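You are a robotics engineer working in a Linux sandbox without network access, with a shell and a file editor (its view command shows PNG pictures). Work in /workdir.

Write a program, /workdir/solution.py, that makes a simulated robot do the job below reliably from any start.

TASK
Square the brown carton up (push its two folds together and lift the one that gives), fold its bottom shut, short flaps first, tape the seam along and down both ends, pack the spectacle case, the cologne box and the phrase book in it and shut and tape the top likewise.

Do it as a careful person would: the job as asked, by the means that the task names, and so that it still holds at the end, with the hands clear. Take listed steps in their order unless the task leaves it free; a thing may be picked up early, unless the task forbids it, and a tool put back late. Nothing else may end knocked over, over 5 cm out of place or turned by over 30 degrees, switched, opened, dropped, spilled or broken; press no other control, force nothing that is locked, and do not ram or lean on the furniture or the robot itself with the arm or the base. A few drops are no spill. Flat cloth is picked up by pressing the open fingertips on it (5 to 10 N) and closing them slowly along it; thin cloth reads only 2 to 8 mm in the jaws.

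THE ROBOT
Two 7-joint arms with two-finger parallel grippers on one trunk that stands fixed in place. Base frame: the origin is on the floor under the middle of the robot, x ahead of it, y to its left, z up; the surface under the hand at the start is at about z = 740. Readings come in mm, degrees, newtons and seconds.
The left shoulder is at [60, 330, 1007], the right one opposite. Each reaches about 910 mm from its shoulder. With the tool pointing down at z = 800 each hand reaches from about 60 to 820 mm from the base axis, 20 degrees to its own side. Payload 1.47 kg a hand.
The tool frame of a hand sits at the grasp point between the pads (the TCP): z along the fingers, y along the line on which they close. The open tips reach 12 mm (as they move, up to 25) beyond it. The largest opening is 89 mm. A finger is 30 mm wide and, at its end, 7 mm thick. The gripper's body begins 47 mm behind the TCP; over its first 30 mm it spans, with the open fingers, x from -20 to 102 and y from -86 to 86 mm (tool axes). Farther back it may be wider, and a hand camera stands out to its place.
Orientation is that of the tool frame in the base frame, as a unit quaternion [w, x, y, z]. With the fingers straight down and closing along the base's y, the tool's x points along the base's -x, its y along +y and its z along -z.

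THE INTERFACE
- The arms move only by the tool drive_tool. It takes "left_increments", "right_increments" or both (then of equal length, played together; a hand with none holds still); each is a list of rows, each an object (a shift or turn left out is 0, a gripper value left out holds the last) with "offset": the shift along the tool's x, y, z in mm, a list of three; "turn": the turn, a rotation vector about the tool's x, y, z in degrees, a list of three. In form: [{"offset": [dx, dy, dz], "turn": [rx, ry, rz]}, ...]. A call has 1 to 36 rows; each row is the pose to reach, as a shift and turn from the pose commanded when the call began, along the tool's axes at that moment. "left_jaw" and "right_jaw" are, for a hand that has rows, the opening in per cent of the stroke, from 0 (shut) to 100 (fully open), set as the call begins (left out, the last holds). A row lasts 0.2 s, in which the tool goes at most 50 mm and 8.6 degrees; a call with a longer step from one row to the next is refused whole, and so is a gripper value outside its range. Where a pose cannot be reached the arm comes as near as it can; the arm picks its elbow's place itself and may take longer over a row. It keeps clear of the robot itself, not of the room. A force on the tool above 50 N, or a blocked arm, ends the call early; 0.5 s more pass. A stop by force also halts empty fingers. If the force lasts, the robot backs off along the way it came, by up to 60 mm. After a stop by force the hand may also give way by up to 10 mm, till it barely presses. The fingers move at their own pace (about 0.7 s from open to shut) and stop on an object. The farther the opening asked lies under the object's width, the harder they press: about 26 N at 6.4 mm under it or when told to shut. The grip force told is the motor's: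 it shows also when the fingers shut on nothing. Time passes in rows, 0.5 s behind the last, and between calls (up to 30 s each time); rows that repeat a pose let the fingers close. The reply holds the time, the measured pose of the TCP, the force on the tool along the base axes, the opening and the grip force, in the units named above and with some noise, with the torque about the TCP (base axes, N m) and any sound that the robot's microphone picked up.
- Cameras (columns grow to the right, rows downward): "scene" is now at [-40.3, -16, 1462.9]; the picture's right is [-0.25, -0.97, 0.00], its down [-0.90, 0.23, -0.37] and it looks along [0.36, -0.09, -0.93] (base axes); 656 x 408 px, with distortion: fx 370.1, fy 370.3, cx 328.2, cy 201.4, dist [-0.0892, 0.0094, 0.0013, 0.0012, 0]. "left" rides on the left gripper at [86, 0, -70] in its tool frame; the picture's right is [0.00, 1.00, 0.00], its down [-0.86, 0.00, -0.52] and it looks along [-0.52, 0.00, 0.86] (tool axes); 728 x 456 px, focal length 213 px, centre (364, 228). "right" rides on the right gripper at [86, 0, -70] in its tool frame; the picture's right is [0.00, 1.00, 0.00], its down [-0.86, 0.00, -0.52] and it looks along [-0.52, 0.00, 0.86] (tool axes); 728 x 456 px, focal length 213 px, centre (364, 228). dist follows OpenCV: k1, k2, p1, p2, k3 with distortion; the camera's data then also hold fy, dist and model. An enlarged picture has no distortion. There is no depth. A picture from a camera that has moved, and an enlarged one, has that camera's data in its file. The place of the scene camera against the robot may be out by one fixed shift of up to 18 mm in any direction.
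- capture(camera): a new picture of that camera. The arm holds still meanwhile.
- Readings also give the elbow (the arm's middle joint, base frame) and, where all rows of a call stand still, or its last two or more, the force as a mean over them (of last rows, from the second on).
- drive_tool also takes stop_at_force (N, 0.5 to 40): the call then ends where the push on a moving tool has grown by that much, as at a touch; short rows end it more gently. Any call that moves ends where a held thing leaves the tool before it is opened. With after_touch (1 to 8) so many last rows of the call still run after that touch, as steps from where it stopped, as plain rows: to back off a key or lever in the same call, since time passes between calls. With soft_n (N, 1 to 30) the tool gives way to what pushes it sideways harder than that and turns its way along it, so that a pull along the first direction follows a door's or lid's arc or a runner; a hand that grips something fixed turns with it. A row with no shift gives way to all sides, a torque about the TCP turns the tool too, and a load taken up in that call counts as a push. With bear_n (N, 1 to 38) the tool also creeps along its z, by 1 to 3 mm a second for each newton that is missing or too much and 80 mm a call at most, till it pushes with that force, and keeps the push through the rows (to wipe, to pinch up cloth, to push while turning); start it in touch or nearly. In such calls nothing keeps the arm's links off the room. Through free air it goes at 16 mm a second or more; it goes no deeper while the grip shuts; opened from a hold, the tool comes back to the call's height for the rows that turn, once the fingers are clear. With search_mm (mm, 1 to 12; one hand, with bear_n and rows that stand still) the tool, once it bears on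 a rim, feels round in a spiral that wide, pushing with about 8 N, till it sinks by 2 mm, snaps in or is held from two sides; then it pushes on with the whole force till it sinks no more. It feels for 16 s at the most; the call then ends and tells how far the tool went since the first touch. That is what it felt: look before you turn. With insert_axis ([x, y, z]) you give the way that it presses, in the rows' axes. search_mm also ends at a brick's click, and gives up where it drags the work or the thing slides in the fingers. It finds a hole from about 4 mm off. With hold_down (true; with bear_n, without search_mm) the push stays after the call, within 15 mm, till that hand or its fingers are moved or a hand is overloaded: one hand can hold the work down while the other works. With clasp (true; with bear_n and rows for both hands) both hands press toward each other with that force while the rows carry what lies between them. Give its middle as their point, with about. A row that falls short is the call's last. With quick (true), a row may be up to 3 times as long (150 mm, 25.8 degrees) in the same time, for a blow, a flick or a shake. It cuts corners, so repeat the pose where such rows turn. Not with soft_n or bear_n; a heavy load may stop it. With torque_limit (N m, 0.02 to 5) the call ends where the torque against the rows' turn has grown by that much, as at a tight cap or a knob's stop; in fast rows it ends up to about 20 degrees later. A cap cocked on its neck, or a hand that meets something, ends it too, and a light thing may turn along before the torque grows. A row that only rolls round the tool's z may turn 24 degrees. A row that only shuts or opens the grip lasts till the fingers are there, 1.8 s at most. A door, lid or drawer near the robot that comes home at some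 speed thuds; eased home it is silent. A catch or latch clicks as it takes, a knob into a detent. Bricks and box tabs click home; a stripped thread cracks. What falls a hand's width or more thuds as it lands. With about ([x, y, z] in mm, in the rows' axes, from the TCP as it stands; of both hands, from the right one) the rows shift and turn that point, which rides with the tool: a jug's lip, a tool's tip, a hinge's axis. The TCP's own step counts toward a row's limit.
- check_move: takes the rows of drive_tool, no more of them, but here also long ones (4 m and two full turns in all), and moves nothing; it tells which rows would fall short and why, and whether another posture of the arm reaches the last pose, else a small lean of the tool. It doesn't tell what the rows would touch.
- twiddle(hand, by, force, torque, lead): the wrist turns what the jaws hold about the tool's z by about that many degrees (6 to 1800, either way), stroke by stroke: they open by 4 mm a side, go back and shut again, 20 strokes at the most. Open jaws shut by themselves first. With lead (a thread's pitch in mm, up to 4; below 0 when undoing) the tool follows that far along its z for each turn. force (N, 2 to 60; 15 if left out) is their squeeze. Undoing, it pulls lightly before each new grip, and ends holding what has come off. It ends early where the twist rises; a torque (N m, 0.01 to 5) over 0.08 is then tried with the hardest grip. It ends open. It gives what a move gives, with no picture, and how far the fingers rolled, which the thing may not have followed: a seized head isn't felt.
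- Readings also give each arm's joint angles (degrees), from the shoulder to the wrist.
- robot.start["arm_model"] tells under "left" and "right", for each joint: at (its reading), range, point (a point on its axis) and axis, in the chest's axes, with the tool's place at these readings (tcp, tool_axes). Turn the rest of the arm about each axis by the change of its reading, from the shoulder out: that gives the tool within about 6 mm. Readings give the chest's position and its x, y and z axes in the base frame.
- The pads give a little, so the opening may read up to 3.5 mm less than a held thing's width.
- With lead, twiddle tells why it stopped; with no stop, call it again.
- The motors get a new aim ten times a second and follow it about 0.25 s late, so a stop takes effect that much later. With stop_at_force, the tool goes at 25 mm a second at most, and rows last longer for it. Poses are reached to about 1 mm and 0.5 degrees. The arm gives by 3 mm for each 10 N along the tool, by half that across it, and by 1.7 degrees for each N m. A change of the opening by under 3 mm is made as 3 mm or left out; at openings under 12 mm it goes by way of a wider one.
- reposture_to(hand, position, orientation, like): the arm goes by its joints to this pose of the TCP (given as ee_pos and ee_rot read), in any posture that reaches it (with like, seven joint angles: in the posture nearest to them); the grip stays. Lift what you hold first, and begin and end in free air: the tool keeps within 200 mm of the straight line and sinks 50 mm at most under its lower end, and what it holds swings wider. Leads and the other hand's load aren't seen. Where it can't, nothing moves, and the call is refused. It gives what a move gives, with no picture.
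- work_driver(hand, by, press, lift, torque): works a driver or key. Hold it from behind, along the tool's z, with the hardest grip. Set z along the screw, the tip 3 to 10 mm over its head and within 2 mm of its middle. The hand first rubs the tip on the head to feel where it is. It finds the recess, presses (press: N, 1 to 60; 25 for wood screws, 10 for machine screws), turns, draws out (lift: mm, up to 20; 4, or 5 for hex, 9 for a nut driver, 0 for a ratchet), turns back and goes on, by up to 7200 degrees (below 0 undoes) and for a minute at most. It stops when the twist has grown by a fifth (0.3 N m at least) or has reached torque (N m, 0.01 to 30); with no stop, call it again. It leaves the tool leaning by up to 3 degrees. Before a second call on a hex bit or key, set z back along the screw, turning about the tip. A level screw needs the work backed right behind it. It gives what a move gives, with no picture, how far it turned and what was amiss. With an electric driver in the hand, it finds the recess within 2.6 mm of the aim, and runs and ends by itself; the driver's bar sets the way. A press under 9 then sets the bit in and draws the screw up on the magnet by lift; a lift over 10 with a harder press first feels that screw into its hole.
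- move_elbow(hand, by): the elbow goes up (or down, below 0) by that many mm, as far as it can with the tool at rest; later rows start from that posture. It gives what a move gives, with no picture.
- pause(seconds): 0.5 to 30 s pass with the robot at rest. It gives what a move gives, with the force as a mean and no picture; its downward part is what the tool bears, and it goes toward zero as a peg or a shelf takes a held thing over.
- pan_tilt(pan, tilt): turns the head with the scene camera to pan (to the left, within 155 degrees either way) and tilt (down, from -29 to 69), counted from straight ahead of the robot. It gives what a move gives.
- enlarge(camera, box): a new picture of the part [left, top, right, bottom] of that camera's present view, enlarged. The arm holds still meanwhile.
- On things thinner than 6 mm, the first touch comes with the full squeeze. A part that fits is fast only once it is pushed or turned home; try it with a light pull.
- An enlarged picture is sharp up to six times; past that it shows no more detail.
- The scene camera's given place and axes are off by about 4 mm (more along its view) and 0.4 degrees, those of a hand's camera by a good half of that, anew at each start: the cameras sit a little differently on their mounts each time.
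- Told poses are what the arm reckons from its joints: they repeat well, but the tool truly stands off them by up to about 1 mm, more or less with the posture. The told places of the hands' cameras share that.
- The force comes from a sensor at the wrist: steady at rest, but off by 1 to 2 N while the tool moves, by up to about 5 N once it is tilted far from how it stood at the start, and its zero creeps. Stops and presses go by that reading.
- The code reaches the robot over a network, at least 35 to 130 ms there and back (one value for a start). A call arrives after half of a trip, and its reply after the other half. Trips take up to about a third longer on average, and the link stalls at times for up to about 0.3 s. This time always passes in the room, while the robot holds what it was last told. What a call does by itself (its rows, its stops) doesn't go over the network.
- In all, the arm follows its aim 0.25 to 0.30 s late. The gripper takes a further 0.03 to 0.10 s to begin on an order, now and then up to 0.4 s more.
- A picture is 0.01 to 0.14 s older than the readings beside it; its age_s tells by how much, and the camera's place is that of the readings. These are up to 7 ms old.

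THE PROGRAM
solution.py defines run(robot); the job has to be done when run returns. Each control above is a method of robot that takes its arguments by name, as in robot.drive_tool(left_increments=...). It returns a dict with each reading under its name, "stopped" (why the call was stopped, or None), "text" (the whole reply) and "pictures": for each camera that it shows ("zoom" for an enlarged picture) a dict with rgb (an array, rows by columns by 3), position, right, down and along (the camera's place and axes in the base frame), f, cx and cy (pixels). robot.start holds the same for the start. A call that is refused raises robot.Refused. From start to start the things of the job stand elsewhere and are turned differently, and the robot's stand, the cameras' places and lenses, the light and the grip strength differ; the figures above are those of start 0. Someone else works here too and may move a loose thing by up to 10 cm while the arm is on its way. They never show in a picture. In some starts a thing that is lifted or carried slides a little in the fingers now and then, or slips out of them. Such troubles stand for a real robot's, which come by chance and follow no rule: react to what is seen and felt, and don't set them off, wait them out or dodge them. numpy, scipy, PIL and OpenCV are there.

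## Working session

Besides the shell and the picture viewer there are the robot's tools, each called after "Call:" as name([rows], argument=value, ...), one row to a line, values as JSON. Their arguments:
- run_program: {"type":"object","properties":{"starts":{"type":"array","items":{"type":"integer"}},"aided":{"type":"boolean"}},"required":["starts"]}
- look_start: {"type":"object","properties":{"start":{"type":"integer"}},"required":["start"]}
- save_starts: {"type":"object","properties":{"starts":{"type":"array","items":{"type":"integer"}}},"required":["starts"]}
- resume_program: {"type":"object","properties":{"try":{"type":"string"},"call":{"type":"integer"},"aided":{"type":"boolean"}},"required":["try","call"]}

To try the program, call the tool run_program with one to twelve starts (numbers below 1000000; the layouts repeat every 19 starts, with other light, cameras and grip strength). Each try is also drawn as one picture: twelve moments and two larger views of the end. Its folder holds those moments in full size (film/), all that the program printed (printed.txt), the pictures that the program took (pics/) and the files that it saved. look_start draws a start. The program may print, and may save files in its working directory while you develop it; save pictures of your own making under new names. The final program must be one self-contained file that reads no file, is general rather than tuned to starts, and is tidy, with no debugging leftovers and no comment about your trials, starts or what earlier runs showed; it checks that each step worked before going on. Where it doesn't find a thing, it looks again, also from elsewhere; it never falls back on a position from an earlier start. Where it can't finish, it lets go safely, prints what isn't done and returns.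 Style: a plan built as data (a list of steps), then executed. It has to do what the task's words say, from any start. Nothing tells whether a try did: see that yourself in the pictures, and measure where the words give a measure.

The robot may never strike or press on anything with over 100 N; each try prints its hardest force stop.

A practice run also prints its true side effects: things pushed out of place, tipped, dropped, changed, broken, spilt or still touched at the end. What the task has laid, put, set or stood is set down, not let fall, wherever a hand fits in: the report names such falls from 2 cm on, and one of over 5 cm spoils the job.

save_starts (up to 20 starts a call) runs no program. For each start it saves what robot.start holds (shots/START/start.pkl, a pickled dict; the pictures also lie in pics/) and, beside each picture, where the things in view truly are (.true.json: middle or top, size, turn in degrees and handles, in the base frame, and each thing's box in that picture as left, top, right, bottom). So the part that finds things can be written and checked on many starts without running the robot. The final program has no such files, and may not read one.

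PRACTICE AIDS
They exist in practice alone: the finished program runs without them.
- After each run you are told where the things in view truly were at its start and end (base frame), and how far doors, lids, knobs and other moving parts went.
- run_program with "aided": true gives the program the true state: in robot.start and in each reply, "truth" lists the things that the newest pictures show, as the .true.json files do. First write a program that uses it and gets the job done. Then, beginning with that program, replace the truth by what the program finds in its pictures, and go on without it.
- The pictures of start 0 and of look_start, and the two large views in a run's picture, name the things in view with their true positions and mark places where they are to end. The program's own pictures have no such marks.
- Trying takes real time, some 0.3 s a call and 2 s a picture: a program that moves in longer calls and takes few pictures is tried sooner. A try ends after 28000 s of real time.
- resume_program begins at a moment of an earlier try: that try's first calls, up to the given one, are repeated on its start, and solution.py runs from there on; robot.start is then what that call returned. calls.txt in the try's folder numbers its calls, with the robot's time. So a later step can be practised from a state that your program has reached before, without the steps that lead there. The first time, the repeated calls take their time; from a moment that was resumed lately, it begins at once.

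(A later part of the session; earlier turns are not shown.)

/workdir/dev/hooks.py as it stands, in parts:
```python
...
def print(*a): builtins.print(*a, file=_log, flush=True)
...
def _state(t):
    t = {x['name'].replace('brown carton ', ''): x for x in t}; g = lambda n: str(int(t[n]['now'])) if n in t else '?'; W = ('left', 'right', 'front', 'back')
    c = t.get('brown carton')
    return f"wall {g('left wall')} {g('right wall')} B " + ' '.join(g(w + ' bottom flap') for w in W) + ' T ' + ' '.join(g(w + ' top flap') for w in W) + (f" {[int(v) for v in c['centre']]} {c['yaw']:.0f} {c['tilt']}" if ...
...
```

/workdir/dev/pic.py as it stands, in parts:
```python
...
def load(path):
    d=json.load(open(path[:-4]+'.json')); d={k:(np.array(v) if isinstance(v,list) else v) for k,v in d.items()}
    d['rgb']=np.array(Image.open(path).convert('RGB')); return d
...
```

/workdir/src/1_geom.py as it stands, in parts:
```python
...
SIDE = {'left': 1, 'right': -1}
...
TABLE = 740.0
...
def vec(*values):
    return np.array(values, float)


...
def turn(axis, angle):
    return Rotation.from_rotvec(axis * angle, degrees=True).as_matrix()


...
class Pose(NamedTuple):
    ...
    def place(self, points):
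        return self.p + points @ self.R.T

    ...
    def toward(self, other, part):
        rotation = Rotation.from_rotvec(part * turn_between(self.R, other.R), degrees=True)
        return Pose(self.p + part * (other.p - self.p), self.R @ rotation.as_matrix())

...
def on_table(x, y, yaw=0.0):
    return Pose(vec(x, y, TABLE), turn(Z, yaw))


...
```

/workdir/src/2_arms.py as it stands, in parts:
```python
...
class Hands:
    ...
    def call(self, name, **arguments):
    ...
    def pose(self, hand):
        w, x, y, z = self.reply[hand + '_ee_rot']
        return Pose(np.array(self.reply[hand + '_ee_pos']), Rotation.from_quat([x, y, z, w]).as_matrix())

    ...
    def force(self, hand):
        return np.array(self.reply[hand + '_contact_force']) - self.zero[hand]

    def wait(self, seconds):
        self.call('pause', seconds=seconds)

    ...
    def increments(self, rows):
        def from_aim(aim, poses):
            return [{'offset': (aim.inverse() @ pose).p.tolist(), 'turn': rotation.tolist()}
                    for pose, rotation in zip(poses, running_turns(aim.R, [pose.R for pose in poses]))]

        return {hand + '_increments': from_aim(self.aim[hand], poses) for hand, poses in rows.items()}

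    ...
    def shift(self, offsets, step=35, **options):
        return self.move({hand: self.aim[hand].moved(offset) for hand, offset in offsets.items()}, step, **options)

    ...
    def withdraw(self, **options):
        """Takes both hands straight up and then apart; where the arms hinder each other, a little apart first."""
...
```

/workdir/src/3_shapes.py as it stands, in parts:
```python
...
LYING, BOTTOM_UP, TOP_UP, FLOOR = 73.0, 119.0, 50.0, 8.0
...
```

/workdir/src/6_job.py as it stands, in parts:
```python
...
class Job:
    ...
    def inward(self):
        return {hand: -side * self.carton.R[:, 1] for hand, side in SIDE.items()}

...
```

```bash
cd /workdir; cat > dev/x_roll.py <<'E'

def run(robot):
    robot.start = {**robot.start, **MODEL}
    if 'left_ee_pos' not in robot.start: robot.start = {**robot.start, **robot.pause(seconds=.5)}
    job = Job(robot); hands = job.hands
    job.carton = on_table(380, -210)
    def show(tag):
        r = hands.call('capture', camera='scene'); hands.call('capture', camera='left')
        print(tag, _state(r['truth']), hands.pose('left').p, hands.pose('right').p, hands.force('left'), hands.force('right'))
    show('rolled')
    hands.shift(dict.fromkeys(SIDE, (TOP_UP + 9 - 160) * Z), 10)
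    show('lowered')
    lowest = min(hands.aim[hand].p[2] for hand in SIDE)
    hands.shift(dict.fromkeys(SIDE, min(TABLE + 35 - lowest, -20) * Z), 1.5, stop_at_force=3)
    show('touched')
    hands.shift({hand: -20 * way for hand, way in job.inward().items()}, 4)
    show('released')
    hands.withdraw()
    show('withdrawn')
E
python3 - <<'E'
import pickle
st=pickle.load(open('/workdir/shots/%d/start.pkl'%(141%19),'rb')); m={k:st[k] for k in('arm_model','chest position','chest axes')}
s=open('/workdir/dev/x_roll.py').read()
open('/tmp/x_roll.py','w').write(f'MODEL = {m!r}\n'+s)
E
dev/build quiet extra=/tmp/x_roll.py
```

```text
(no output)
```

Call:
resume_program(try="075_start141", call=283, aided=true)

```text
start 141: the program crashed; ended at 528 s after 3 calls; force stops 0; side effects: lost carton right top is still touched; picture: runs/076_start141/film.png
truly, at the start (base frame, mm): brown carton middle [383.0, -134.0, 742.0], turned -81.0 degrees; spectacle case middle [286.0, 146.0, 757.0], turned -161.0 degrees; brown carton inside top [341.0, -140.0, 813.0], turned -81.0 degrees; cologne box middle [453.0, 92.0, 758.0], turned -124.0 degrees; phrase book middle [572.0, 122.0, 753.0], turned -6.0 degrees; brown carton back top flap middle [487.0, -259.0, 751.0], turned to 0.0 degrees (shut 90.0, open 0.0); brown carton back wall middle [404.0, -272.0, 751.0], turned to 178.0 degrees (shut 90.0, open 0.0); brown carton back bottom flap middle [321.0, -285.0, 751.0], turned to 0.0 degrees (shut 90.0, open 0.0); brown carton front top flap middle [465.0, -121.0, 742.0], turned to 0.0 degrees (shut 90.0, open 0.0); red tape gun middle [390.0, -501.0, 769.0], turned 18.0 degrees; brown carton left top flap middle [456.0, -87.0, 748.0],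 turned to 0.0 degrees (shut 90.0, open 0.0); brown carton left wall middle [377.0, -99.0, 748.0], turned to 2.0 degrees (shut 90.0, open 0.0); carton leaflet middle [732.0, -258.0, 873.0], turned -98.0 degrees; brown carton front bottom flap middle [300.0, -146.0, 742.0], turned to 0.0 degrees (shut 90.0, open 0.0); brown carton left bottom flap middle [298.0, -111.0, 748.0], turned to 0.0 degrees (shut 90.0, open 0.0); front half of the grey paperback book middle [730.0, 370.0, 1064.0], turned to -0.0 degrees (shut 0.0, open 180.0)
truly, at the end (base frame, mm): brown carton middle [419.0, -210.0, 790.0], turned -95.0 degrees; spectacle case middle [286.0, 146.0, 757.0], turned -161.0 degrees; brown carton inside top [348.0, -204.0, 748.0], turned -95.0 degrees; cologne box middle [453.0, 92.0, 758.0], turned -124.0 degrees; phrase book middle [574.0, 122.0, 753.0], turned -4.0 degrees; brown carton right top flap middle [338.0, -313.0, 870.0], turned to 0.3 degrees (shut 90.0, open 0.0); brown carton left top flap middle [357.0, -101.0, 870.0], turned to 1.2 degrees (shut 90.0, open 0.0); brown carton right wall middle [338.0, -313.0, 790.0], turned to 87.3 degrees (shut 90.0, open 0.0); brown carton front top flap middle [419.0, -210.0, 874.0], turned to 0.6 degrees (shut 90.0, open 0.0); brown carton left wall middle [357.0, -101.0, 790.0], turned to 87.3 degrees (shut 90.0, open 0.0); brown carton right bottom flap middle [339.0, -278.0, 750.0], turned to 96.9 degrees (shut 90.0, open 0.0); red tape gun middle [371.0, -500.0, 769.0], turned 9.0 degrees; brown carton left bottom flap middle [355.0, -136.0, 747.0], turned to 92.7 degrees (shut 90.0, open 0.0); brown carton back top flap middle [276.0, -204.0, 874.0], turned to 0.9 degrees (shut 90.0, open 0.0);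 brown carton front bottom flap middle [384.0, -207.0, 742.0], turned to 90.4 degrees (shut 90.0, open 0.0); brown carton back wall middle [276.0, -203.0, 790.0], turned to 92.7 degrees (shut 90.0, open 0.0)
truly, parts that move: brown carton back top flap turns from 90 (shut) to 0 (open) degrees: 0 at the start, 0 to 2.8 on the way, 0.9 at the end; brown carton back wall turns from 90 (shut) to 0 (open) degrees: 178 at the start, 53.3 to 178 on the way, 92.7 at the end; brown carton back bottom flap turns from 90 (shut) to 0 (open) degrees: 0 at the start, 0 to 90.7 on the way, 90.5 at the end; brown carton front top flap turns from 90 (shut) to 0 (open) degrees: 0 at the start, -0.7 to 2.8 on the way, 0.6 at the end; brown carton left top flap turns from 90 (shut) to 0 (open) degrees: 0 at the start, 0 to 1.2 on the way, 1.2 at the end; brown carton left wall turns from 90 (shut) to 0 (open) degrees: 2 at the start, 2 to 126.7 on the way, 87.3 at the end; brown carton front bottom flap turns from 90 (shut) to 0 (open) degrees: 0 at the start, 0 to 90.6 on the way, 90.4 at the end; brown carton left bottom flap turns from 90 (shut) to 0 (open) degrees: 0 at the start, 0 to 160.7 on the way, 92.7 at the end
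Traceback (most recent call last):
  File "solution.py", line 1818, in run
    hands.shift(dict.fromkeys(SIDE, (TOP_UP + 9 - 160) * Z), 10)
    ~~~~~~~~~~~^^^^^^^^^^^^^^^^^^^^^^^^^^^^^^^^^^^^^^^^^^^^^^^^^
  File "solution.py", line 411, in shift
    return self.move({hand: self.aim[hand].moved(offset) for hand, offset in offsets.items()}, step, **options)
           ~~~~~~~~~^^^^^^^^^^^^^^^^^^^^^^^^^^^^^^^^^^^^^^^^^^^^^^^^^^^^^^^^^^^^^^^^^^^^^^^^^^^^^^^^^^^^^^^^^^^
  File "solution.py", line 404, in move
    return self.play(dict(zip(ways, fill_in(list(ways.values()), step, twist))), openings, **options)
           ~~~~~~~~~^^^^^^^^^^^^^^^^^^^^^^^^^^^^^^^^^^^^^^^^^^^^^^^^^^^^^^^^^^^^^^^^^^^^^^^^^^^^^^^^^
  File "solution.py", line 369, in play
    raise Hindered(stop)
<run_path>.Hindered: stopped in row 4 (left hand): the arm was blocked (forearm on something outside); the commanded pose is now the measured one
```

```bash
cd /workdir; cat runs/076_start141/log.txt; ls runs/076_start141/pics runs/076_start141/film; sed -n '278,292p' runs/076_start141/calls.txt
```

```text
rolled wall 87 ? B 93 ? 90 90 T 0 0 0 1 [429, -206, 774] -94 44 [418.7 -73.1 901.4] [ 406.  -344.1  889.6] [-0.3  1.8 -0.3] [-1.1 -1.1  0.1]
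   3 >> the left forearm leant on something, up to 73 N
   3 >> stopped in row 4 (left hand): the arm was blocked (forearm on something outside); the commanded pose is now the measured one
runs/076_start141/film:
00_0s.png
01_24s.png
02_52s.png
03_76s.png
04_104s.png
05_142s.png
06_183s.png
07_228s.png
08_297s.png
09_372s.png
10_462s.png
11_528s.png

runs/076_start141/pics:
327_scene.json
327_scene.png
328_left.json
328_left.png
278 507.7 s drive_tool
279 509.1 s drive_tool
280 510.5 s drive_tool
281 513.6 s drive_tool
282 520.2 s drive_tool
283 526.0 s drive_tool
284 526.1 s capture
285 526.2 s capture
286 528.2 s drive_tool
```

View /workdir/runs/076_start141/film.png

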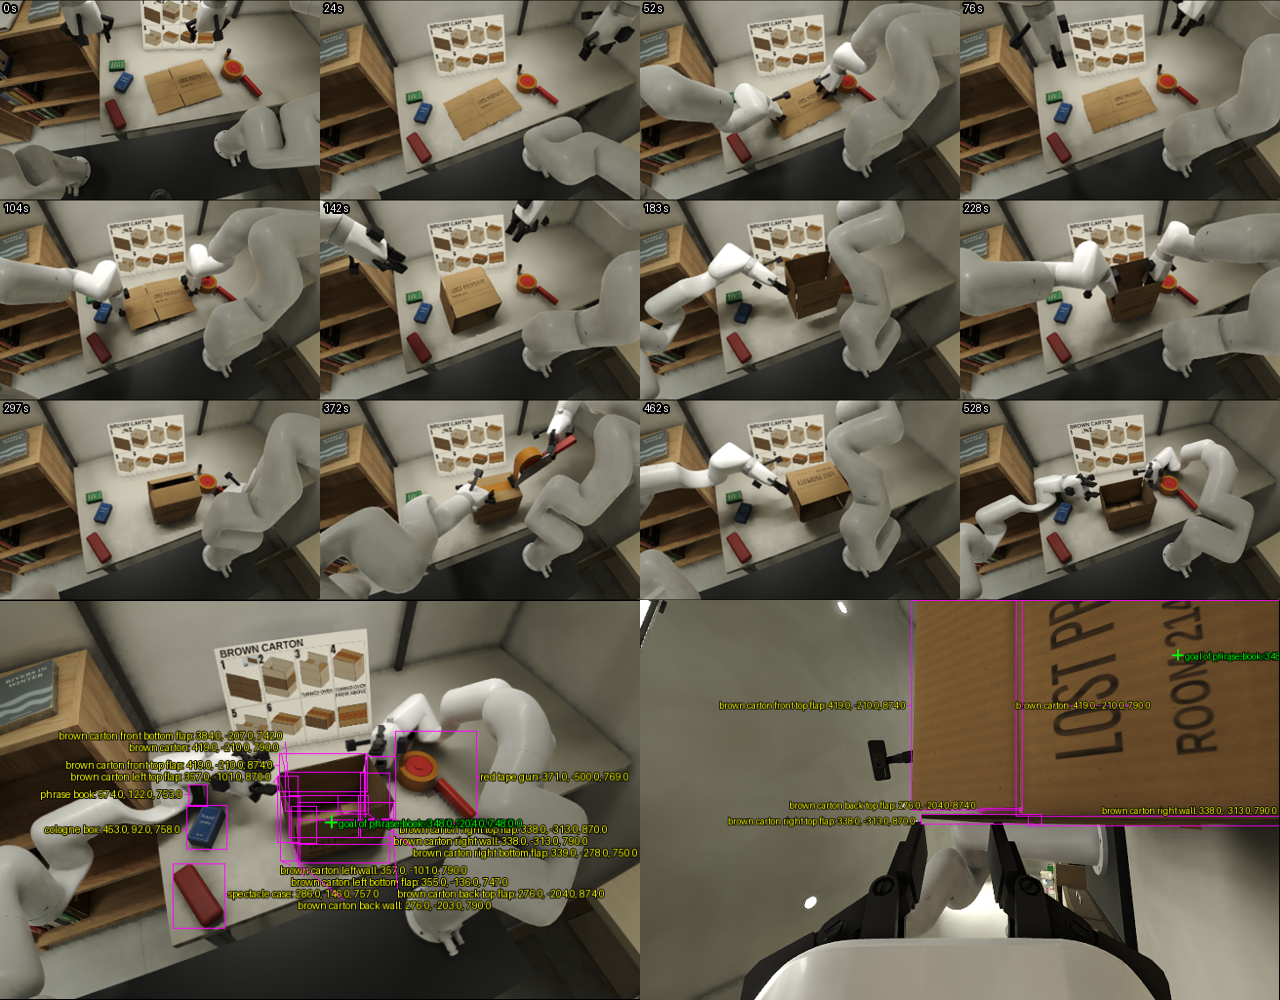

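```bash
cd /workdir; grep -rn "clasp=" --include=*.py . 2>/dev/null | grep -v "^./runs" | head; grep -l "clasp=True" runs/*/solution.py | head
```

```text
./dev/sq_exp.py:4:    b.play({h: [b.cmd[h]] * 6 for h in b.cmd}, clasp=True, bear_n=6)
./dev/e3.py:4:    b.play({h: [b.cmd[h]] * 6 for h in b.cmd}, clasp=True, bear_n=6)
runs/006_start1/solution.py
runs/009_start1/solution.py
runs/010_start1/solution.py
runs/011_start1/solution.py
```

```bash
cd /workdir; for f in runs/0[3-7]*/log.txt; do awk -v f=$f '/^== /{s=$2; t=$3} /held thing left/{ if (t=="stand"||t=="lay") print f, s, $1,$6,$7}' $f; done; grep -c "^== [267] " runs/0[5-7]*/log.txt | awk -F: '{s+=$2} END{print s, "rolls"}'; for r in 067_start116 067_start122 067_start124; do sed -n '/== 6 lay/,/== 7/p' runs/$r/log.txt | cut -c1-150 | grep -v " q "; done
```

```text
runs/051_start47/log.txt 3 57 4 (left
runs/053_start50/log.txt 7 275 3 (right
runs/067_start116/log.txt 6 247 1 (right
runs/067_start122/log.txt 6 244 3 (right
runs/067_start124/log.txt 6 250 5 (right
runs/075_start141/log.txt 7 282 1 (right
280 rolls
== 6 lay it on its side call 233 t 436
   see bottom taped [lr] at [ 378.6 -273.9] -1.8 bend -2 misfit 0.04 moved 4 err [-0.9 -1.4] -0.8
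   247 >> stopped in row 1 (right hand): the held thing left the tool; the commanded pose is now the measured one
   see bottom taped [lr] at [ 348.  -273.4] 0.7 bend -16 misfit 0.10 moved 32 err [-33.   -1.4] 0.7
   see on its side [lr] at [ 378.2 -268.3] 0.1 bend 7 misfit 0.03 moved 2 err [-2.8  3.7] 0.1
   peek  wall 87 87 B ? ? 90 90 T 0 0 0 0 [381, -269, 885] -90 180
== 7 stand it top up call 262 t 492
== 6 lay it on its side call 225 t 413
   see bottom taped [lr] at [ 378.9 -253.6] -0.9 bend -4 misfit 0.04 moved 6 err [0.9 1.4] 2.1
   244 >> stopped in row 3 (right hand): the held thing left the tool; the commanded pose is now the measured one
   see bottom taped [lr] at [ 349.9 -262.9] 0.8 bend 2 misfit 0.10 moved 33 err [-34.1  -9.4] -0.2
   see on its side [lr] at [ 380.8 -257.2] 0.7 bend 0 misfit 0.04 moved 7 err [-3.2 -3.7] -0.3
   peek  wall 87 87 B ? ? 90 90 T 0 0 0 0 [384, -250, 885] -89 180
== 7 stand it top up call 255 t 466
== 6 lay it on its side call 232 t 428
   see bottom taped [lr] at [ 383.6 -256.1] -0.0 bend 5 misfit 0.04 moved 3 err [-1.9  0.4] 2.0
   250 >> stopped in row 5 (right hand): the held thing left the tool; the commanded pose is now the measured one
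   see bottom taped [lr] at [ 348.4 -259.2] 1.7 bend -6 misfit 0.10 moved 33 err [-33.1  -5.7] 0.7
   see on its side [lr] at [ 378.5 -253.8] 1.5 bend 6 misfit 0.04 moved 4 err [-3.  -0.3] 0.5
   peek  wall 87 87 B ? ? 90 90 T 0 0 0 1 [381, -250, 885] -89 180
== 7 stand it top up call 262 t 486
```

```bash
cd /workdir; for r in 053_start50 067_start116 067_start122 067_start124 075_start141; do echo $r; grep -E "inhand|thud|slipped" runs/$r/log.txt | cut -c1-110; done; for r in 067_start116:240,252 067_start122:238,248 067_start124:244,254; do echo $r; sed -n "${r#*:}p" runs/${r%:*}/calls.txt | tr '\n' ';'; echo; done
```

```text
053_start50
   inhand tape gun [-0.1 -0.4  0.6] 0.5 misfit 0.03 true centre [ 37.4 -17.4  40.3]
   inhand tape gun [ 0.7  1.2 -0.2] -2.7 misfit 0.04 true centre [ 35.4 -17.2  41.9]
   inhand tape gun [1.4 0.3 0.8] -2.4 misfit 0.03 true centre [ 36.  -17.1  42.1]
   inhand spectacle case [-7.1  0.9 10. ] -3.4 misfit 0.04 true centre [13.8 -0.  26.7]
   329 >> heard: thud
Could not pack the spectacle case: the spectacle case slipped out of the fingers.
   inhand spectacle case [ 3.1  1.  11.4] -1.9 misfit 0.04 true centre [23.4 -0.3 26.2]
   inhand spectacle case [4.4 0.  9.7] -1.4 misfit 0.03 true centre [23.8  0.1 25.6]
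   inhand cologne box [-1.8  1.2  5.8] -0.6 misfit 0.12 true centre [-18.1  -0.2  16.3]
   inhand cologne box [-0.9  0.6  6. ] -1.5 misfit 0.12 true centre [-18.4   0.2  16.9]
   inhand phrase book [-16.9  13.  -24.6] -1.0 misfit 0.10 true centre [-74.4   6.2  15.1]
   inhand phrase book [-4.7 -1.3  1.7] 1.0 misfit 0.07 true centre [-22.3   0.6  15.8]
   inhand phrase book [-5.9 -1.   2.7] 4.8 misfit 0.04 true centre [-22.2  -0.9  18.4]
   inhand tape gun [0.2 0.2 0.3] 0.0 misfit 0.03 true centre [ 36.6 -16.5  40.1]
   inhand tape gun [ 0.7  1.1 -0.4] -3.0 misfit 0.04 true centre [ 35.1 -17.2  42.4]
Could not tape the top: the tape gun slipped out of the fingers.
   536 >> heard: thud, thud
   inhand tape gun [-0.1 -0.8 -1.6] -0.3 misfit 0.03 true centre [ 34.9 -17.1  38.3]
   inhand tape gun [-13.1  20.6  -3. ] -8.6 misfit 0.13 true centre [16.9 -5.9 39.7]
   inhand tape gun [ 0.1  0.1 -0. ] -0.1 misfit 0.03 true centre [ 36.7 -17.4  40.1]
   inhand tape gun [ 0.7  1.1 -0.3] -2.6 misfit 0.04 true centre [ 35.3 -17.7  41.2]
   inhand tape gun [ 2.9  3.7 -0.7] -2.4 misfit 0.03 true centre [ 37.9 -14.8  40.9]
   650 >> heard: thud, thud
067_start116
   inhand tape gun [ 0.2 -1.9 -1. ] -0.1 misfit 0.03 true centre [ 36.4 -16.9  40.9]
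   inhand tape gun [-0.1 -2.2 -0. ] -2.1 misfit 0.04 true centre [ 36.3 -17.   43.1]
   inhand tape gun [ 1.  -2.3  0.9] -1.6 misfit 0.03 true centre [ 35.7 -16.4  43. ]
   inhand spectacle case [-6.7  2.  10.7] -1.9 misfit 0.04 true centre [12.6 -0.2 26.9]
   inhand spectacle case [-5.6  1.8  9.3] -1.9 misfit 0.03 true centre [12.4  0.4 27. ]
   inhand cologne box [-5.  -2.1  5.1] -0.6 misfit 1.00 true centre [-17.7   1.2  16.5]
   inhand cologne box [-3.3 -1.8  5. ] -3.1 misfit 0.11 true centre [-16.4   0.4  16.6]
   inhand phrase book [-3.9 -0.7  2.1] 0.8 misfit 1.00 true centre [-18.3   0.2  16. ]
   inhand phrase book [-0.7 -1.4 -0.1] 0.1 misfit 0.04 true centre [-19.3  -1.   16.1]
   inhand tape gun [ 0.4 -2.  -2.2] 0.2 misfit 0.03 true centre [ 36.8 -16.5  40. ]
   inhand tape gun [ 0.4 -2.2 -1.5] -1.6 misfit 0.03 true centre [ 37.3 -17.   41.3]
   inhand tape gun [ 1.4 -2.  -1.6] -1.3 misfit 0.03 true centre [ 36.7 -17.2  41.2]
067_start122
   inhand tape gun [ 1.   1.5 -5.3] 0.4 misfit 0.03 true centre [ 36.  -17.1  40.5]
   inhand tape gun [2.2 2.1 0.5] -4.7 misfit 0.04 true centre [ 34.6 -17.   47.7]
   inhand tape gun [ 3.3  1.9 -0.3] -5.3 misfit 0.03 true centre [ 34.2 -16.2  48.2]
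   inhand spectacle case [-3.8  2.2  4. ] -4.0 misfit 0.04 true centre [16.1 -0.4 26.8]
   inhand spectacle case [-2.5  0.8  5.4] -1.9 misfit 0.03 true centre [16.1 -0.2 27.1]
   inhand cologne box [-2.5  2.1  0.8] -0.1 misfit 0.08 true centre [-19.9  -0.2  16.2]
   inhand cologne box [-1.   1.   1.2] -1.8 misfit 0.08 true centre [-21.   -0.6  16.3]
   inhand phrase book [59.8 -1.6 -2.4] 0.7 misfit 0.07 true centre [36.4 -1.6 16.2]
   inhand phrase book [-2.7  0.8 -3.5] 1.8 misfit 0.10 true centre [-19.9   0.9  15.5]
   inhand phrase book [-1.5  1.1 -2.6] -0.1 misfit 0.04 true centre [-20.6  -0.2  15.8]
   inhand tape gun [ 1.7  1.1 -5.9] 0.3 misfit 0.03 true centre [ 36.7 -17.   39.8]
   inhand tape gun [ 0.5  2.5 -2.8] -3.5 misfit 0.04 true centre [ 33.6 -17.3  44. ]
   inhand tape gun [ 1.   1.9 -2.8] -3.3 misfit 0.03 true centre [ 33.3 -17.1  45.2]
067_start124
   inhand tape gun [ 4.1 -2.9 -4.6] -0.0 misfit 0.03 true centre [ 38.8 -17.   42.8]
   inhand tape gun [ 2.9 -3.6 -2.5] -0.9 misfit 0.03 true centre [ 38.1 -17.   43.7]
   inhand tape gun [ 9.  -3.6 -4.1] -6.1 misfit 0.03 true centre [ 39.2 -17.1  48.2]
   inhand spectacle case [ 4.1  0.  11.6] -2.6 misfit 0.04 true centre [27.  -0.4 26.8]
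   inhand spectacle case [ 5.8  0.6 13.3] -6.6 misfit 0.03 true centre [26.8  0.1 30.5]
   inhand cologne box [-2.5 -3.6 -0.6] 0.2 misfit 0.14 true centre [-20.    0.1  17.2]
   inhand cologne box [-1.1 -1.6 -0.8] -2.3 misfit 0.09 true centre [-19.9  -0.4  17.6]
   inhand phrase book [-1.2  1.   1.6] 0.9 misfit 0.07 true centre [-19.2  -0.5  15.5]
Could not pack the phrase book: the phrase book slipped out of the fingers.
   inhand phrase book [-1.2  0.9  2.1] 0.3 misfit 0.06 true centre [-19.6   0.5  15.6]
   418 >> heard: thud
Could not pack the phrase book: the phrase book slipped out of the fingers.
   inhand phrase book [-2.  -3.  -3.2] -0.3 misfit 0.07 true centre [-20.7   0.2  15.9]
   inhand phrase book [ 1.1 -2.7 -4. ] -0.6 misfit 0.04 true centre [-20.2   0.5  16. ]
   inhand tape gun [ 3.  -3.1 -7.5] -0.3 misfit 0.03 true centre [ 37.5 -16.6  40.9]
   inhand tape gun [ 2.3 -3.4 -4.7] -0.9 misfit 0.03 true centre [ 36.7 -17.2  41.6]
   inhand tape gun [ 4.2 -2.8 -6.7] -2.2 misfit 0.03 true centre [ 37.  -16.8  42.7]
075_start141
   inhand tape gun [-1.5 -1.2  2.7] 0.4 misfit 0.03 true centre [ 37.6 -17.7  40.4]
   inhand tape gun [-1.5 -1.6  1.1] -0.8 misfit 0.03 true centre [ 38.5 -17.8  41.2]
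   inhand tape gun [-0.5 -1.6  2.5] -1.7 misfit 0.03 true centre [ 37.5 -17.8  42.2]
   inhand spectacle case [ 5.6 -0.8 11.1] -3.8 misfit 0.04 true centre [29.4  0.3 26.7]
   inhand spectacle case [ 4.6 -2.3 11.4] -2.1 misfit 0.03 true centre [30.   0.  26.9]
   inhand cologne box [-2.  -1.8  8.1] -1.0 misfit 0.14 true centre [-13.8   0.   16.5]
   inhand cologne box [-1.4 -2.5  7.8] -3.8 misfit 0.11 true centre [-11.7   0.5  16.6]
   inhand phrase book [-3.1  0.1  7.5] 0.1 misfit 0.06 true centre [-18.6   0.   15.7]
   inhand phrase book [-0.3 -0.1  6.2] 0.7 misfit 0.03 true centre [-19.3  -0.8  15.8]
   inhand phrase book [-4.1  0.5  9.2] 1.1 misfit 0.06 true centre [-18.7  -0.1  16.9]
   inhand phrase book [-2.7  0.2  7.1] 0.5 misfit 0.06 true centre [-19.2  -0.4  15.8]
   inhand phrase book [-0.8  0.1  6.1] 0.6 misfit 0.03 true centre [-19.2  -0.6  15.3]
   inhand tape gun [-2.  -1.2  2.4] 0.3 misfit 0.03 true centre [ 37.6 -18.2  41. ]
   inhand tape gun [-2.5 -1.7  1.7] -0.3 misfit 0.03 true centre [ 39.  -17.5  40.9]
   inhand tape gun [-1.2 -1.6  2.9] -1.7 misfit 0.03 true centre [ 36.5 -17.4  41.9]
067_start116:240,252
240 451.0 s capture;241 451.1 s capture;242 452.6 s drive_tool;243 453.6 s pause;244 459.5 s drive_tool;245 461.5 s drive_tool;246 462.9 s drive_tool;247 463.9 s drive_tool;248 465.3 s drive_tool;249 466.9 s drive_tool;250 473.6 s drive_tool;251 475.8 s drive_tool;252 477.5 s drive_tool;
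067_start122:238,248
238 438.1 s drive_tool;239 439.5 s drive_tool;240 440.8 s drive_tool;241 442.4 s drive_tool;242 448.9 s drive_tool;243 451.1 s drive_tool;244 452.2 s drive_tool;245 453.2 s drive_tool;246 454.7 s drive_tool;247 457.4 s drive_tool;248 461.3 s reposture_to;
067_start124:244,254
244 453.5 s drive_tool;245 454.9 s drive_tool;246 456.4 s drive_tool;247 457.8 s drive_tool;248 459.6 s drive_tool;249 466.2 s drive_tool;250 468.2 s drive_tool;251 469.7 s drive_tool;252 471.8 s drive_tool;253 473.4 s drive_tool;254 476.2 s drive_tool;
```

```bash
cd /workdir; cat > dev/x_roll.py <<'E'

def run(robot):
    robot.start = {**robot.start, **MODEL}
    if 'left_ee_pos' not in robot.start: robot.start = {**robot.start, **robot.pause(seconds=.5)}
    job = Job(robot); hands = job.hands
    job.carton = on_table(380, -210)
    def show(tag):
        hands.wait(0.5)
        r = hands.call('capture', camera='scene'); r2 = hands.call('capture', camera='left')
        print(tag, _state(r['truth'] + r2['truth']), hands.pose('left').p, hands.pose('right').p, hands.force('left'), hands.force('right'), hands.reply['left_torque'], hands.reply['right_torque'])
    show('aloft')
    for k in range(8):
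        sign = 1 if k < 3 else -1
        a = hands.aim['right']; tip = a.place(vec(15, 0, 23.7))
        R = turn(Z, 2.5 * sign)
        way = Pose(tip + R @ (a.p - tip), R @ a.R)
        inc = hands.increments({'right': [a.toward(way, 0.5), way, way]})
        r = hands.call('drive_tool', **inc)
        hands.aim['right'] = hands.pose('right') if r['stopped'] else way
        print(r['stopped'], r['left_contact_force'], r['right_contact_force'])
        show(f'yaw {k}')
        if r['stopped']:
            show('later')
            break
E
cat > dev/bx <<'E'
#!/usr/bin/env python3
import pickle,sys,os
st=pickle.load(open('/workdir/shots/%d/start.pkl'%(int(sys.argv[2])%19),'rb')); m={k:st[k] for k in('arm_model','chest position','chest axes')}
open('/tmp/x.py','w').write(f'MODEL = {m!r}\n'+open(sys.argv[1]).read())
os.system('/workdir/dev/build quiet extra=/tmp/x.py')
E
chmod +x dev/bx; dev/bx dev/x_roll.py 141
```

```text
(no output)
```

Call:
resume_program(try="075_start141", call=281, aided=true)

```text
start 141: the program ran to its end; ended at 534 s after 35 calls; force stops 0; side effects: lost carton right is still touched; lost carton left is still touched; picture: runs/077_start141/film.png
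truly, at the start (base frame, mm): brown carton middle [383.0, -134.0, 742.0], turned -81.0 degrees; spectacle case middle [286.0, 146.0, 757.0], turned -161.0 degrees; brown carton inside top [341.0, -140.0, 813.0], turned -81.0 degrees; cologne box middle [453.0, 92.0, 758.0], turned -124.0 degrees; phrase book middle [572.0, 122.0, 753.0], turned -6.0 degrees; brown carton back top flap middle [487.0, -259.0, 751.0], turned to 0.0 degrees (shut 90.0, open 0.0); brown carton back wall middle [404.0, -272.0, 751.0], turned to 178.0 degrees (shut 90.0, open 0.0); brown carton back bottom flap middle [321.0, -285.0, 751.0], turned to 0.0 degrees (shut 90.0, open 0.0); brown carton front top flap middle [465.0, -121.0, 742.0], turned to 0.0 degrees (shut 90.0, open 0.0); red tape gun middle [390.0, -501.0, 769.0], turned 18.0 degrees; brown carton left top flap middle [456.0, -87.0, 748.0], turned to 0.0 degrees (shut 90.0, open 0.0); brown carton left wall middle [377.0, -99.0, 748.0], turned to 2.0 degrees (shut 90.0, open 0.0); carton leaflet middle [732.0, -258.0, 873.0], turned -98.0 degrees; brown carton front bottom flap middle [300.0, -146.0, 742.0], turned to 0.0 degrees (shut 90.0, open 0.0); brown carton left bottom flap middle [298.0, -111.0, 748.0], turned to 0.0 degrees (shut 90.0, open 0.0); front half of the grey paperback book middle [730.0, 370.0, 1064.0], turned to -0.0 degrees (shut 0.0, open 180.0)
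truly, at the end (base frame, mm): brown carton middle [378.0, -209.0, 971.0], turned -92.0 degrees; spectacle case middle [286.0, 146.0, 757.0], turned -161.0 degrees; cologne box middle [453.0, 92.0, 758.0], turned -124.0 degrees; phrase book middle [572.0, 122.0, 753.0], turned -6.0 degrees; brown carton right wall middle [373.0, -319.0, 899.0], turned to 87.3 degrees (shut 90.0, open 0.0); brown carton left wall middle [381.0, -105.0, 899.0], turned to 87.3 degrees (shut 90.0, open 0.0); brown carton left top flap middle [301.0, -102.0, 900.0], turned to 0.0 degrees (shut 90.0, open 0.0); brown carton right top flap middle [293.0, -316.0, 901.0], turned to -0.0 degrees (shut 90.0, open 0.0); brown carton right bottom flap middle [414.0, -285.0, 897.0], turned to 97.3 degrees (shut 90.0, open 0.0); brown carton left bottom flap middle [422.0, -142.0, 900.0], turned to 93.0 degrees (shut 90.0, open 0.0); brown carton front top flap middle [294.0, -206.0, 972.0], turned to 0.7 degrees (shut 90.0, open 0.0); brown carton back bottom flap middle [424.0, -217.0, 862.0], turned to 90.5 degrees (shut 90.0, open 0.0); brown carton back wall middle [376.0, -215.0, 827.0], turned to 92.7 degrees (shut 90.0, open 0.0); brown carton back top flap middle [292.0, -212.0, 829.0], turned to 1.0 degrees (shut 90.0, open 0.0); red tape gun middle [390.0, -500.0, 769.0], turned 18.0 degrees; carton leaflet middle [732.0, -258.0, 873.0], turned -98.0 degrees
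truly, parts that move: brown carton back top flap turns from 90 (shut) to 0 (open) degrees: 0 at the start, 0 to 2.8 on the way, 1 at the end; brown carton back wall turns from 90 (shut) to 0 (open) degrees: 178 at the start, 53.3 to 178 on the way, 92.7 at the end; brown carton back bottom flap turns from 90 (shut) to 0 (open) degrees: 0 at the start, 0 to 90.7 on the way, 90.5 at the end; brown carton front top flap turns from 90 (shut) to 0 (open) degrees: 0 at the start, -0.7 to 2.8 on the way, 0.7 at the end; brown carton left top flap turns from 90 (shut) to 0 (open) degrees: 0 at the start, 0 to 0 on the way, 0 at the end; brown carton left wall turns from 90 (shut) to 0 (open) degrees: 2 at the start, 2 to 126.7 on the way, 87.3 at the end; brown carton front bottom flap turns from 90 (shut) to 0 (open) degrees: 0 at the start, 0 to 90.6 on the way, 90.4 at the end; brown carton left bottom flap turns from 90 (shut) to 0 (open) degrees: 0 at the start, 0 to 160.7 on the way, 93 at the end
```

```bash
cd /workdir; cat runs/077_start141/log.txt | cut -c1-260
```

```text
aloft wall 87 ? B 95 ? 90 90 T 0 0 0 1 [382, -208, 973] -91 180 [363.8 -76.8 919.6] [ 361.2 -345.9  921.5] [ 1.4 14.6  1.1] [ -2.2 -14.8  -2.8] [-0.06, -0.05, 0.39] [-0.3, -0.04, 0.2]
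None [0.8, 14.0, 0.2] [-0.9, -13.9, -1.7]
yaw 0 wall 87 ? B 95 ? 90 90 T 0 0 0 1 [381, -208, 973] -90 179 [362.9 -77.3 919.4] [ 361.9 -346.3  922. ] [ 0.7 13.5  0.1] [ -1.2 -13.6  -2. ] [-0.11, -0.07, 0.41] [-0.03, 0.0, -0.06]
None [-0.1, 13.6, -0.3] [-0.8, -13.5, -1.2]
yaw 1 wall 87 ? B 94 ? 90 90 T 0 0 0 1 [380, -209, 971] -91 179 [362.1 -77.4 918.7] [ 363.8 -346.2  922. ] [-0.2 13.4 -0.5] [ -0.7 -13.4  -1. ] [-0.06, -0.03, 0.35] [0.1, -0.05, -0.2]
None [-0.7, 12.0, -1.1] [0.1, -11.9, -0.6]
yaw 2 wall 87 ? B 94 ? 90 90 T 0 0 0 1 [376, -210, 970] -92 179 [360.9 -78.2 918.4] [ 364.9 -346.2  922. ] [-0.7 11.9 -1.1] [  0.2 -11.7  -0.6] [0.12, 0.0, 0.14] [0.11, -0.04, -0.13]
None [-0.2, 12.3, -0.7] [-0.4, -12.3, -1.4]
yaw 3 wall 87 ? B 94 ? 90 90 T 0 0 0 1 [377, -210, 970] -92 179 [361.5 -77.9 918.8] [ 363.6 -346.   922. ] [-0.3 12.3 -0.7] [ -0.7 -12.3  -1.2] [0.12, -0.03, 0.14] [-0.08, -0.07, 0.01]
None [-0.1, 13.3, -0.5] [-0.6, -13.1, -1.5]
yaw 4 wall 87 ? B 93 ? 90 90 T 0 0 0 1 [377, -210, 970] -92 179 [361.8 -77.5 918.8] [ 362.4 -345.8  921.7] [ 0.  13.2 -0.5] [ -0.6 -13.2  -1.6] [0.14, -0.03, 0.13] [-0.14, -0.07, 0.09]
None [0.0, 13.3, -0.5] [-0.7, -13.3, -1.5]
yaw 5 wall 87 ? B 93 ? 90 90 T 0 0 0 1 [378, -210, 970] -92 179 [362.  -77.4 918.9] [ 361.8 -345.9  922.3] [ 0.  13.4 -0.5] [ -1.  -13.4  -1.5] [0.11, -0.05, 0.18] [-0.18, -0.08, 0.05]
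None [0.2, 13.8, -0.5] [-1.0, -13.8, -1.9]
yaw 6 wall 87 ? B 93 ? 90 90 T 0 0 0 1 [377, -210, 970] -92 179 [362.1 -77.4 918.9] [ 360.1 -345.9  922. ] [ 0.2 13.8 -0.5] [ -1.1 -13.8  -1.8] [0.12, -0.1, 0.15] [-0.25, -0.06, 0.11]
None [0.4, 14.7, -0.5] [-1.0, -14.9, -1.7]
yaw 7 wall 87 ? B 93 ? 90 90 T 0 0 0 1 [378, -209, 971] -92 179 [362.5 -77.  918.9] [ 359.3 -345.8  922.4] [ 0.4 14.6 -0.5] [ -1.  -14.7  -1.8] [0.08, -0.13, 0.22] [-0.29, 0.0, 0.13]
```

```bash
cd /workdir; cat dev/g | head -30; for d in runs/05[48]* runs/06[47]* runs/07[25]*; do n=$(grep -c "tape gun slipped" $d/log.txt); if [ $n -gt 0 ]; then echo "$d $n: $(grep -B1 'tape gun slipped' $d/log.txt | grep '   at' | sed -e "s/:[0-9]*'//g" -e "s/['\[,]//g" | cut -c1-100 | tr '\n' '|')"; fi; done; ls -d runs/05[48]* runs/06[47]* runs/07[25]* | wc -l
```

```text
#!/bin/bash
# g RUN: drops and what followed
for d in /workdir/runs/$(printf %03d $1)_*; do echo "## ${d##*start}"; grep -E 'INJECT|Could not|Not done|^   at \[' $d/log.txt | sed "s/[][',]//g; s/  */ /g; s/_play2:[0-9]* //g" | cut -c1-110 | head -${2:-8}; done
runs/058_start76 1:    at put_back lower_load move play check_load] call 541|
runs/064_start108 1:    at lay_strip enter begin withdraw move play check_load] call 150|
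runs/064_start110 1:    at put_back enter begin reposture check_load] call 209|
runs/064_start112 1:    at lay_strip enter begin withdraw move play check_load] call 152|
runs/067_start119 1:    at lay_strip enter begin withdraw move play check_load] call 490|
runs/072_start135 1:    at lay_strip enter begin withdraw move play check_load] call 501|
runs/075_start138 2:    at put_back enter begin reposture check_load] call 515|   at return_gun put_back enter move play check_load] call 607|
runs/075_start140 1:    at lay_strip enter begin withdraw move play check_load] call 545|
58
```

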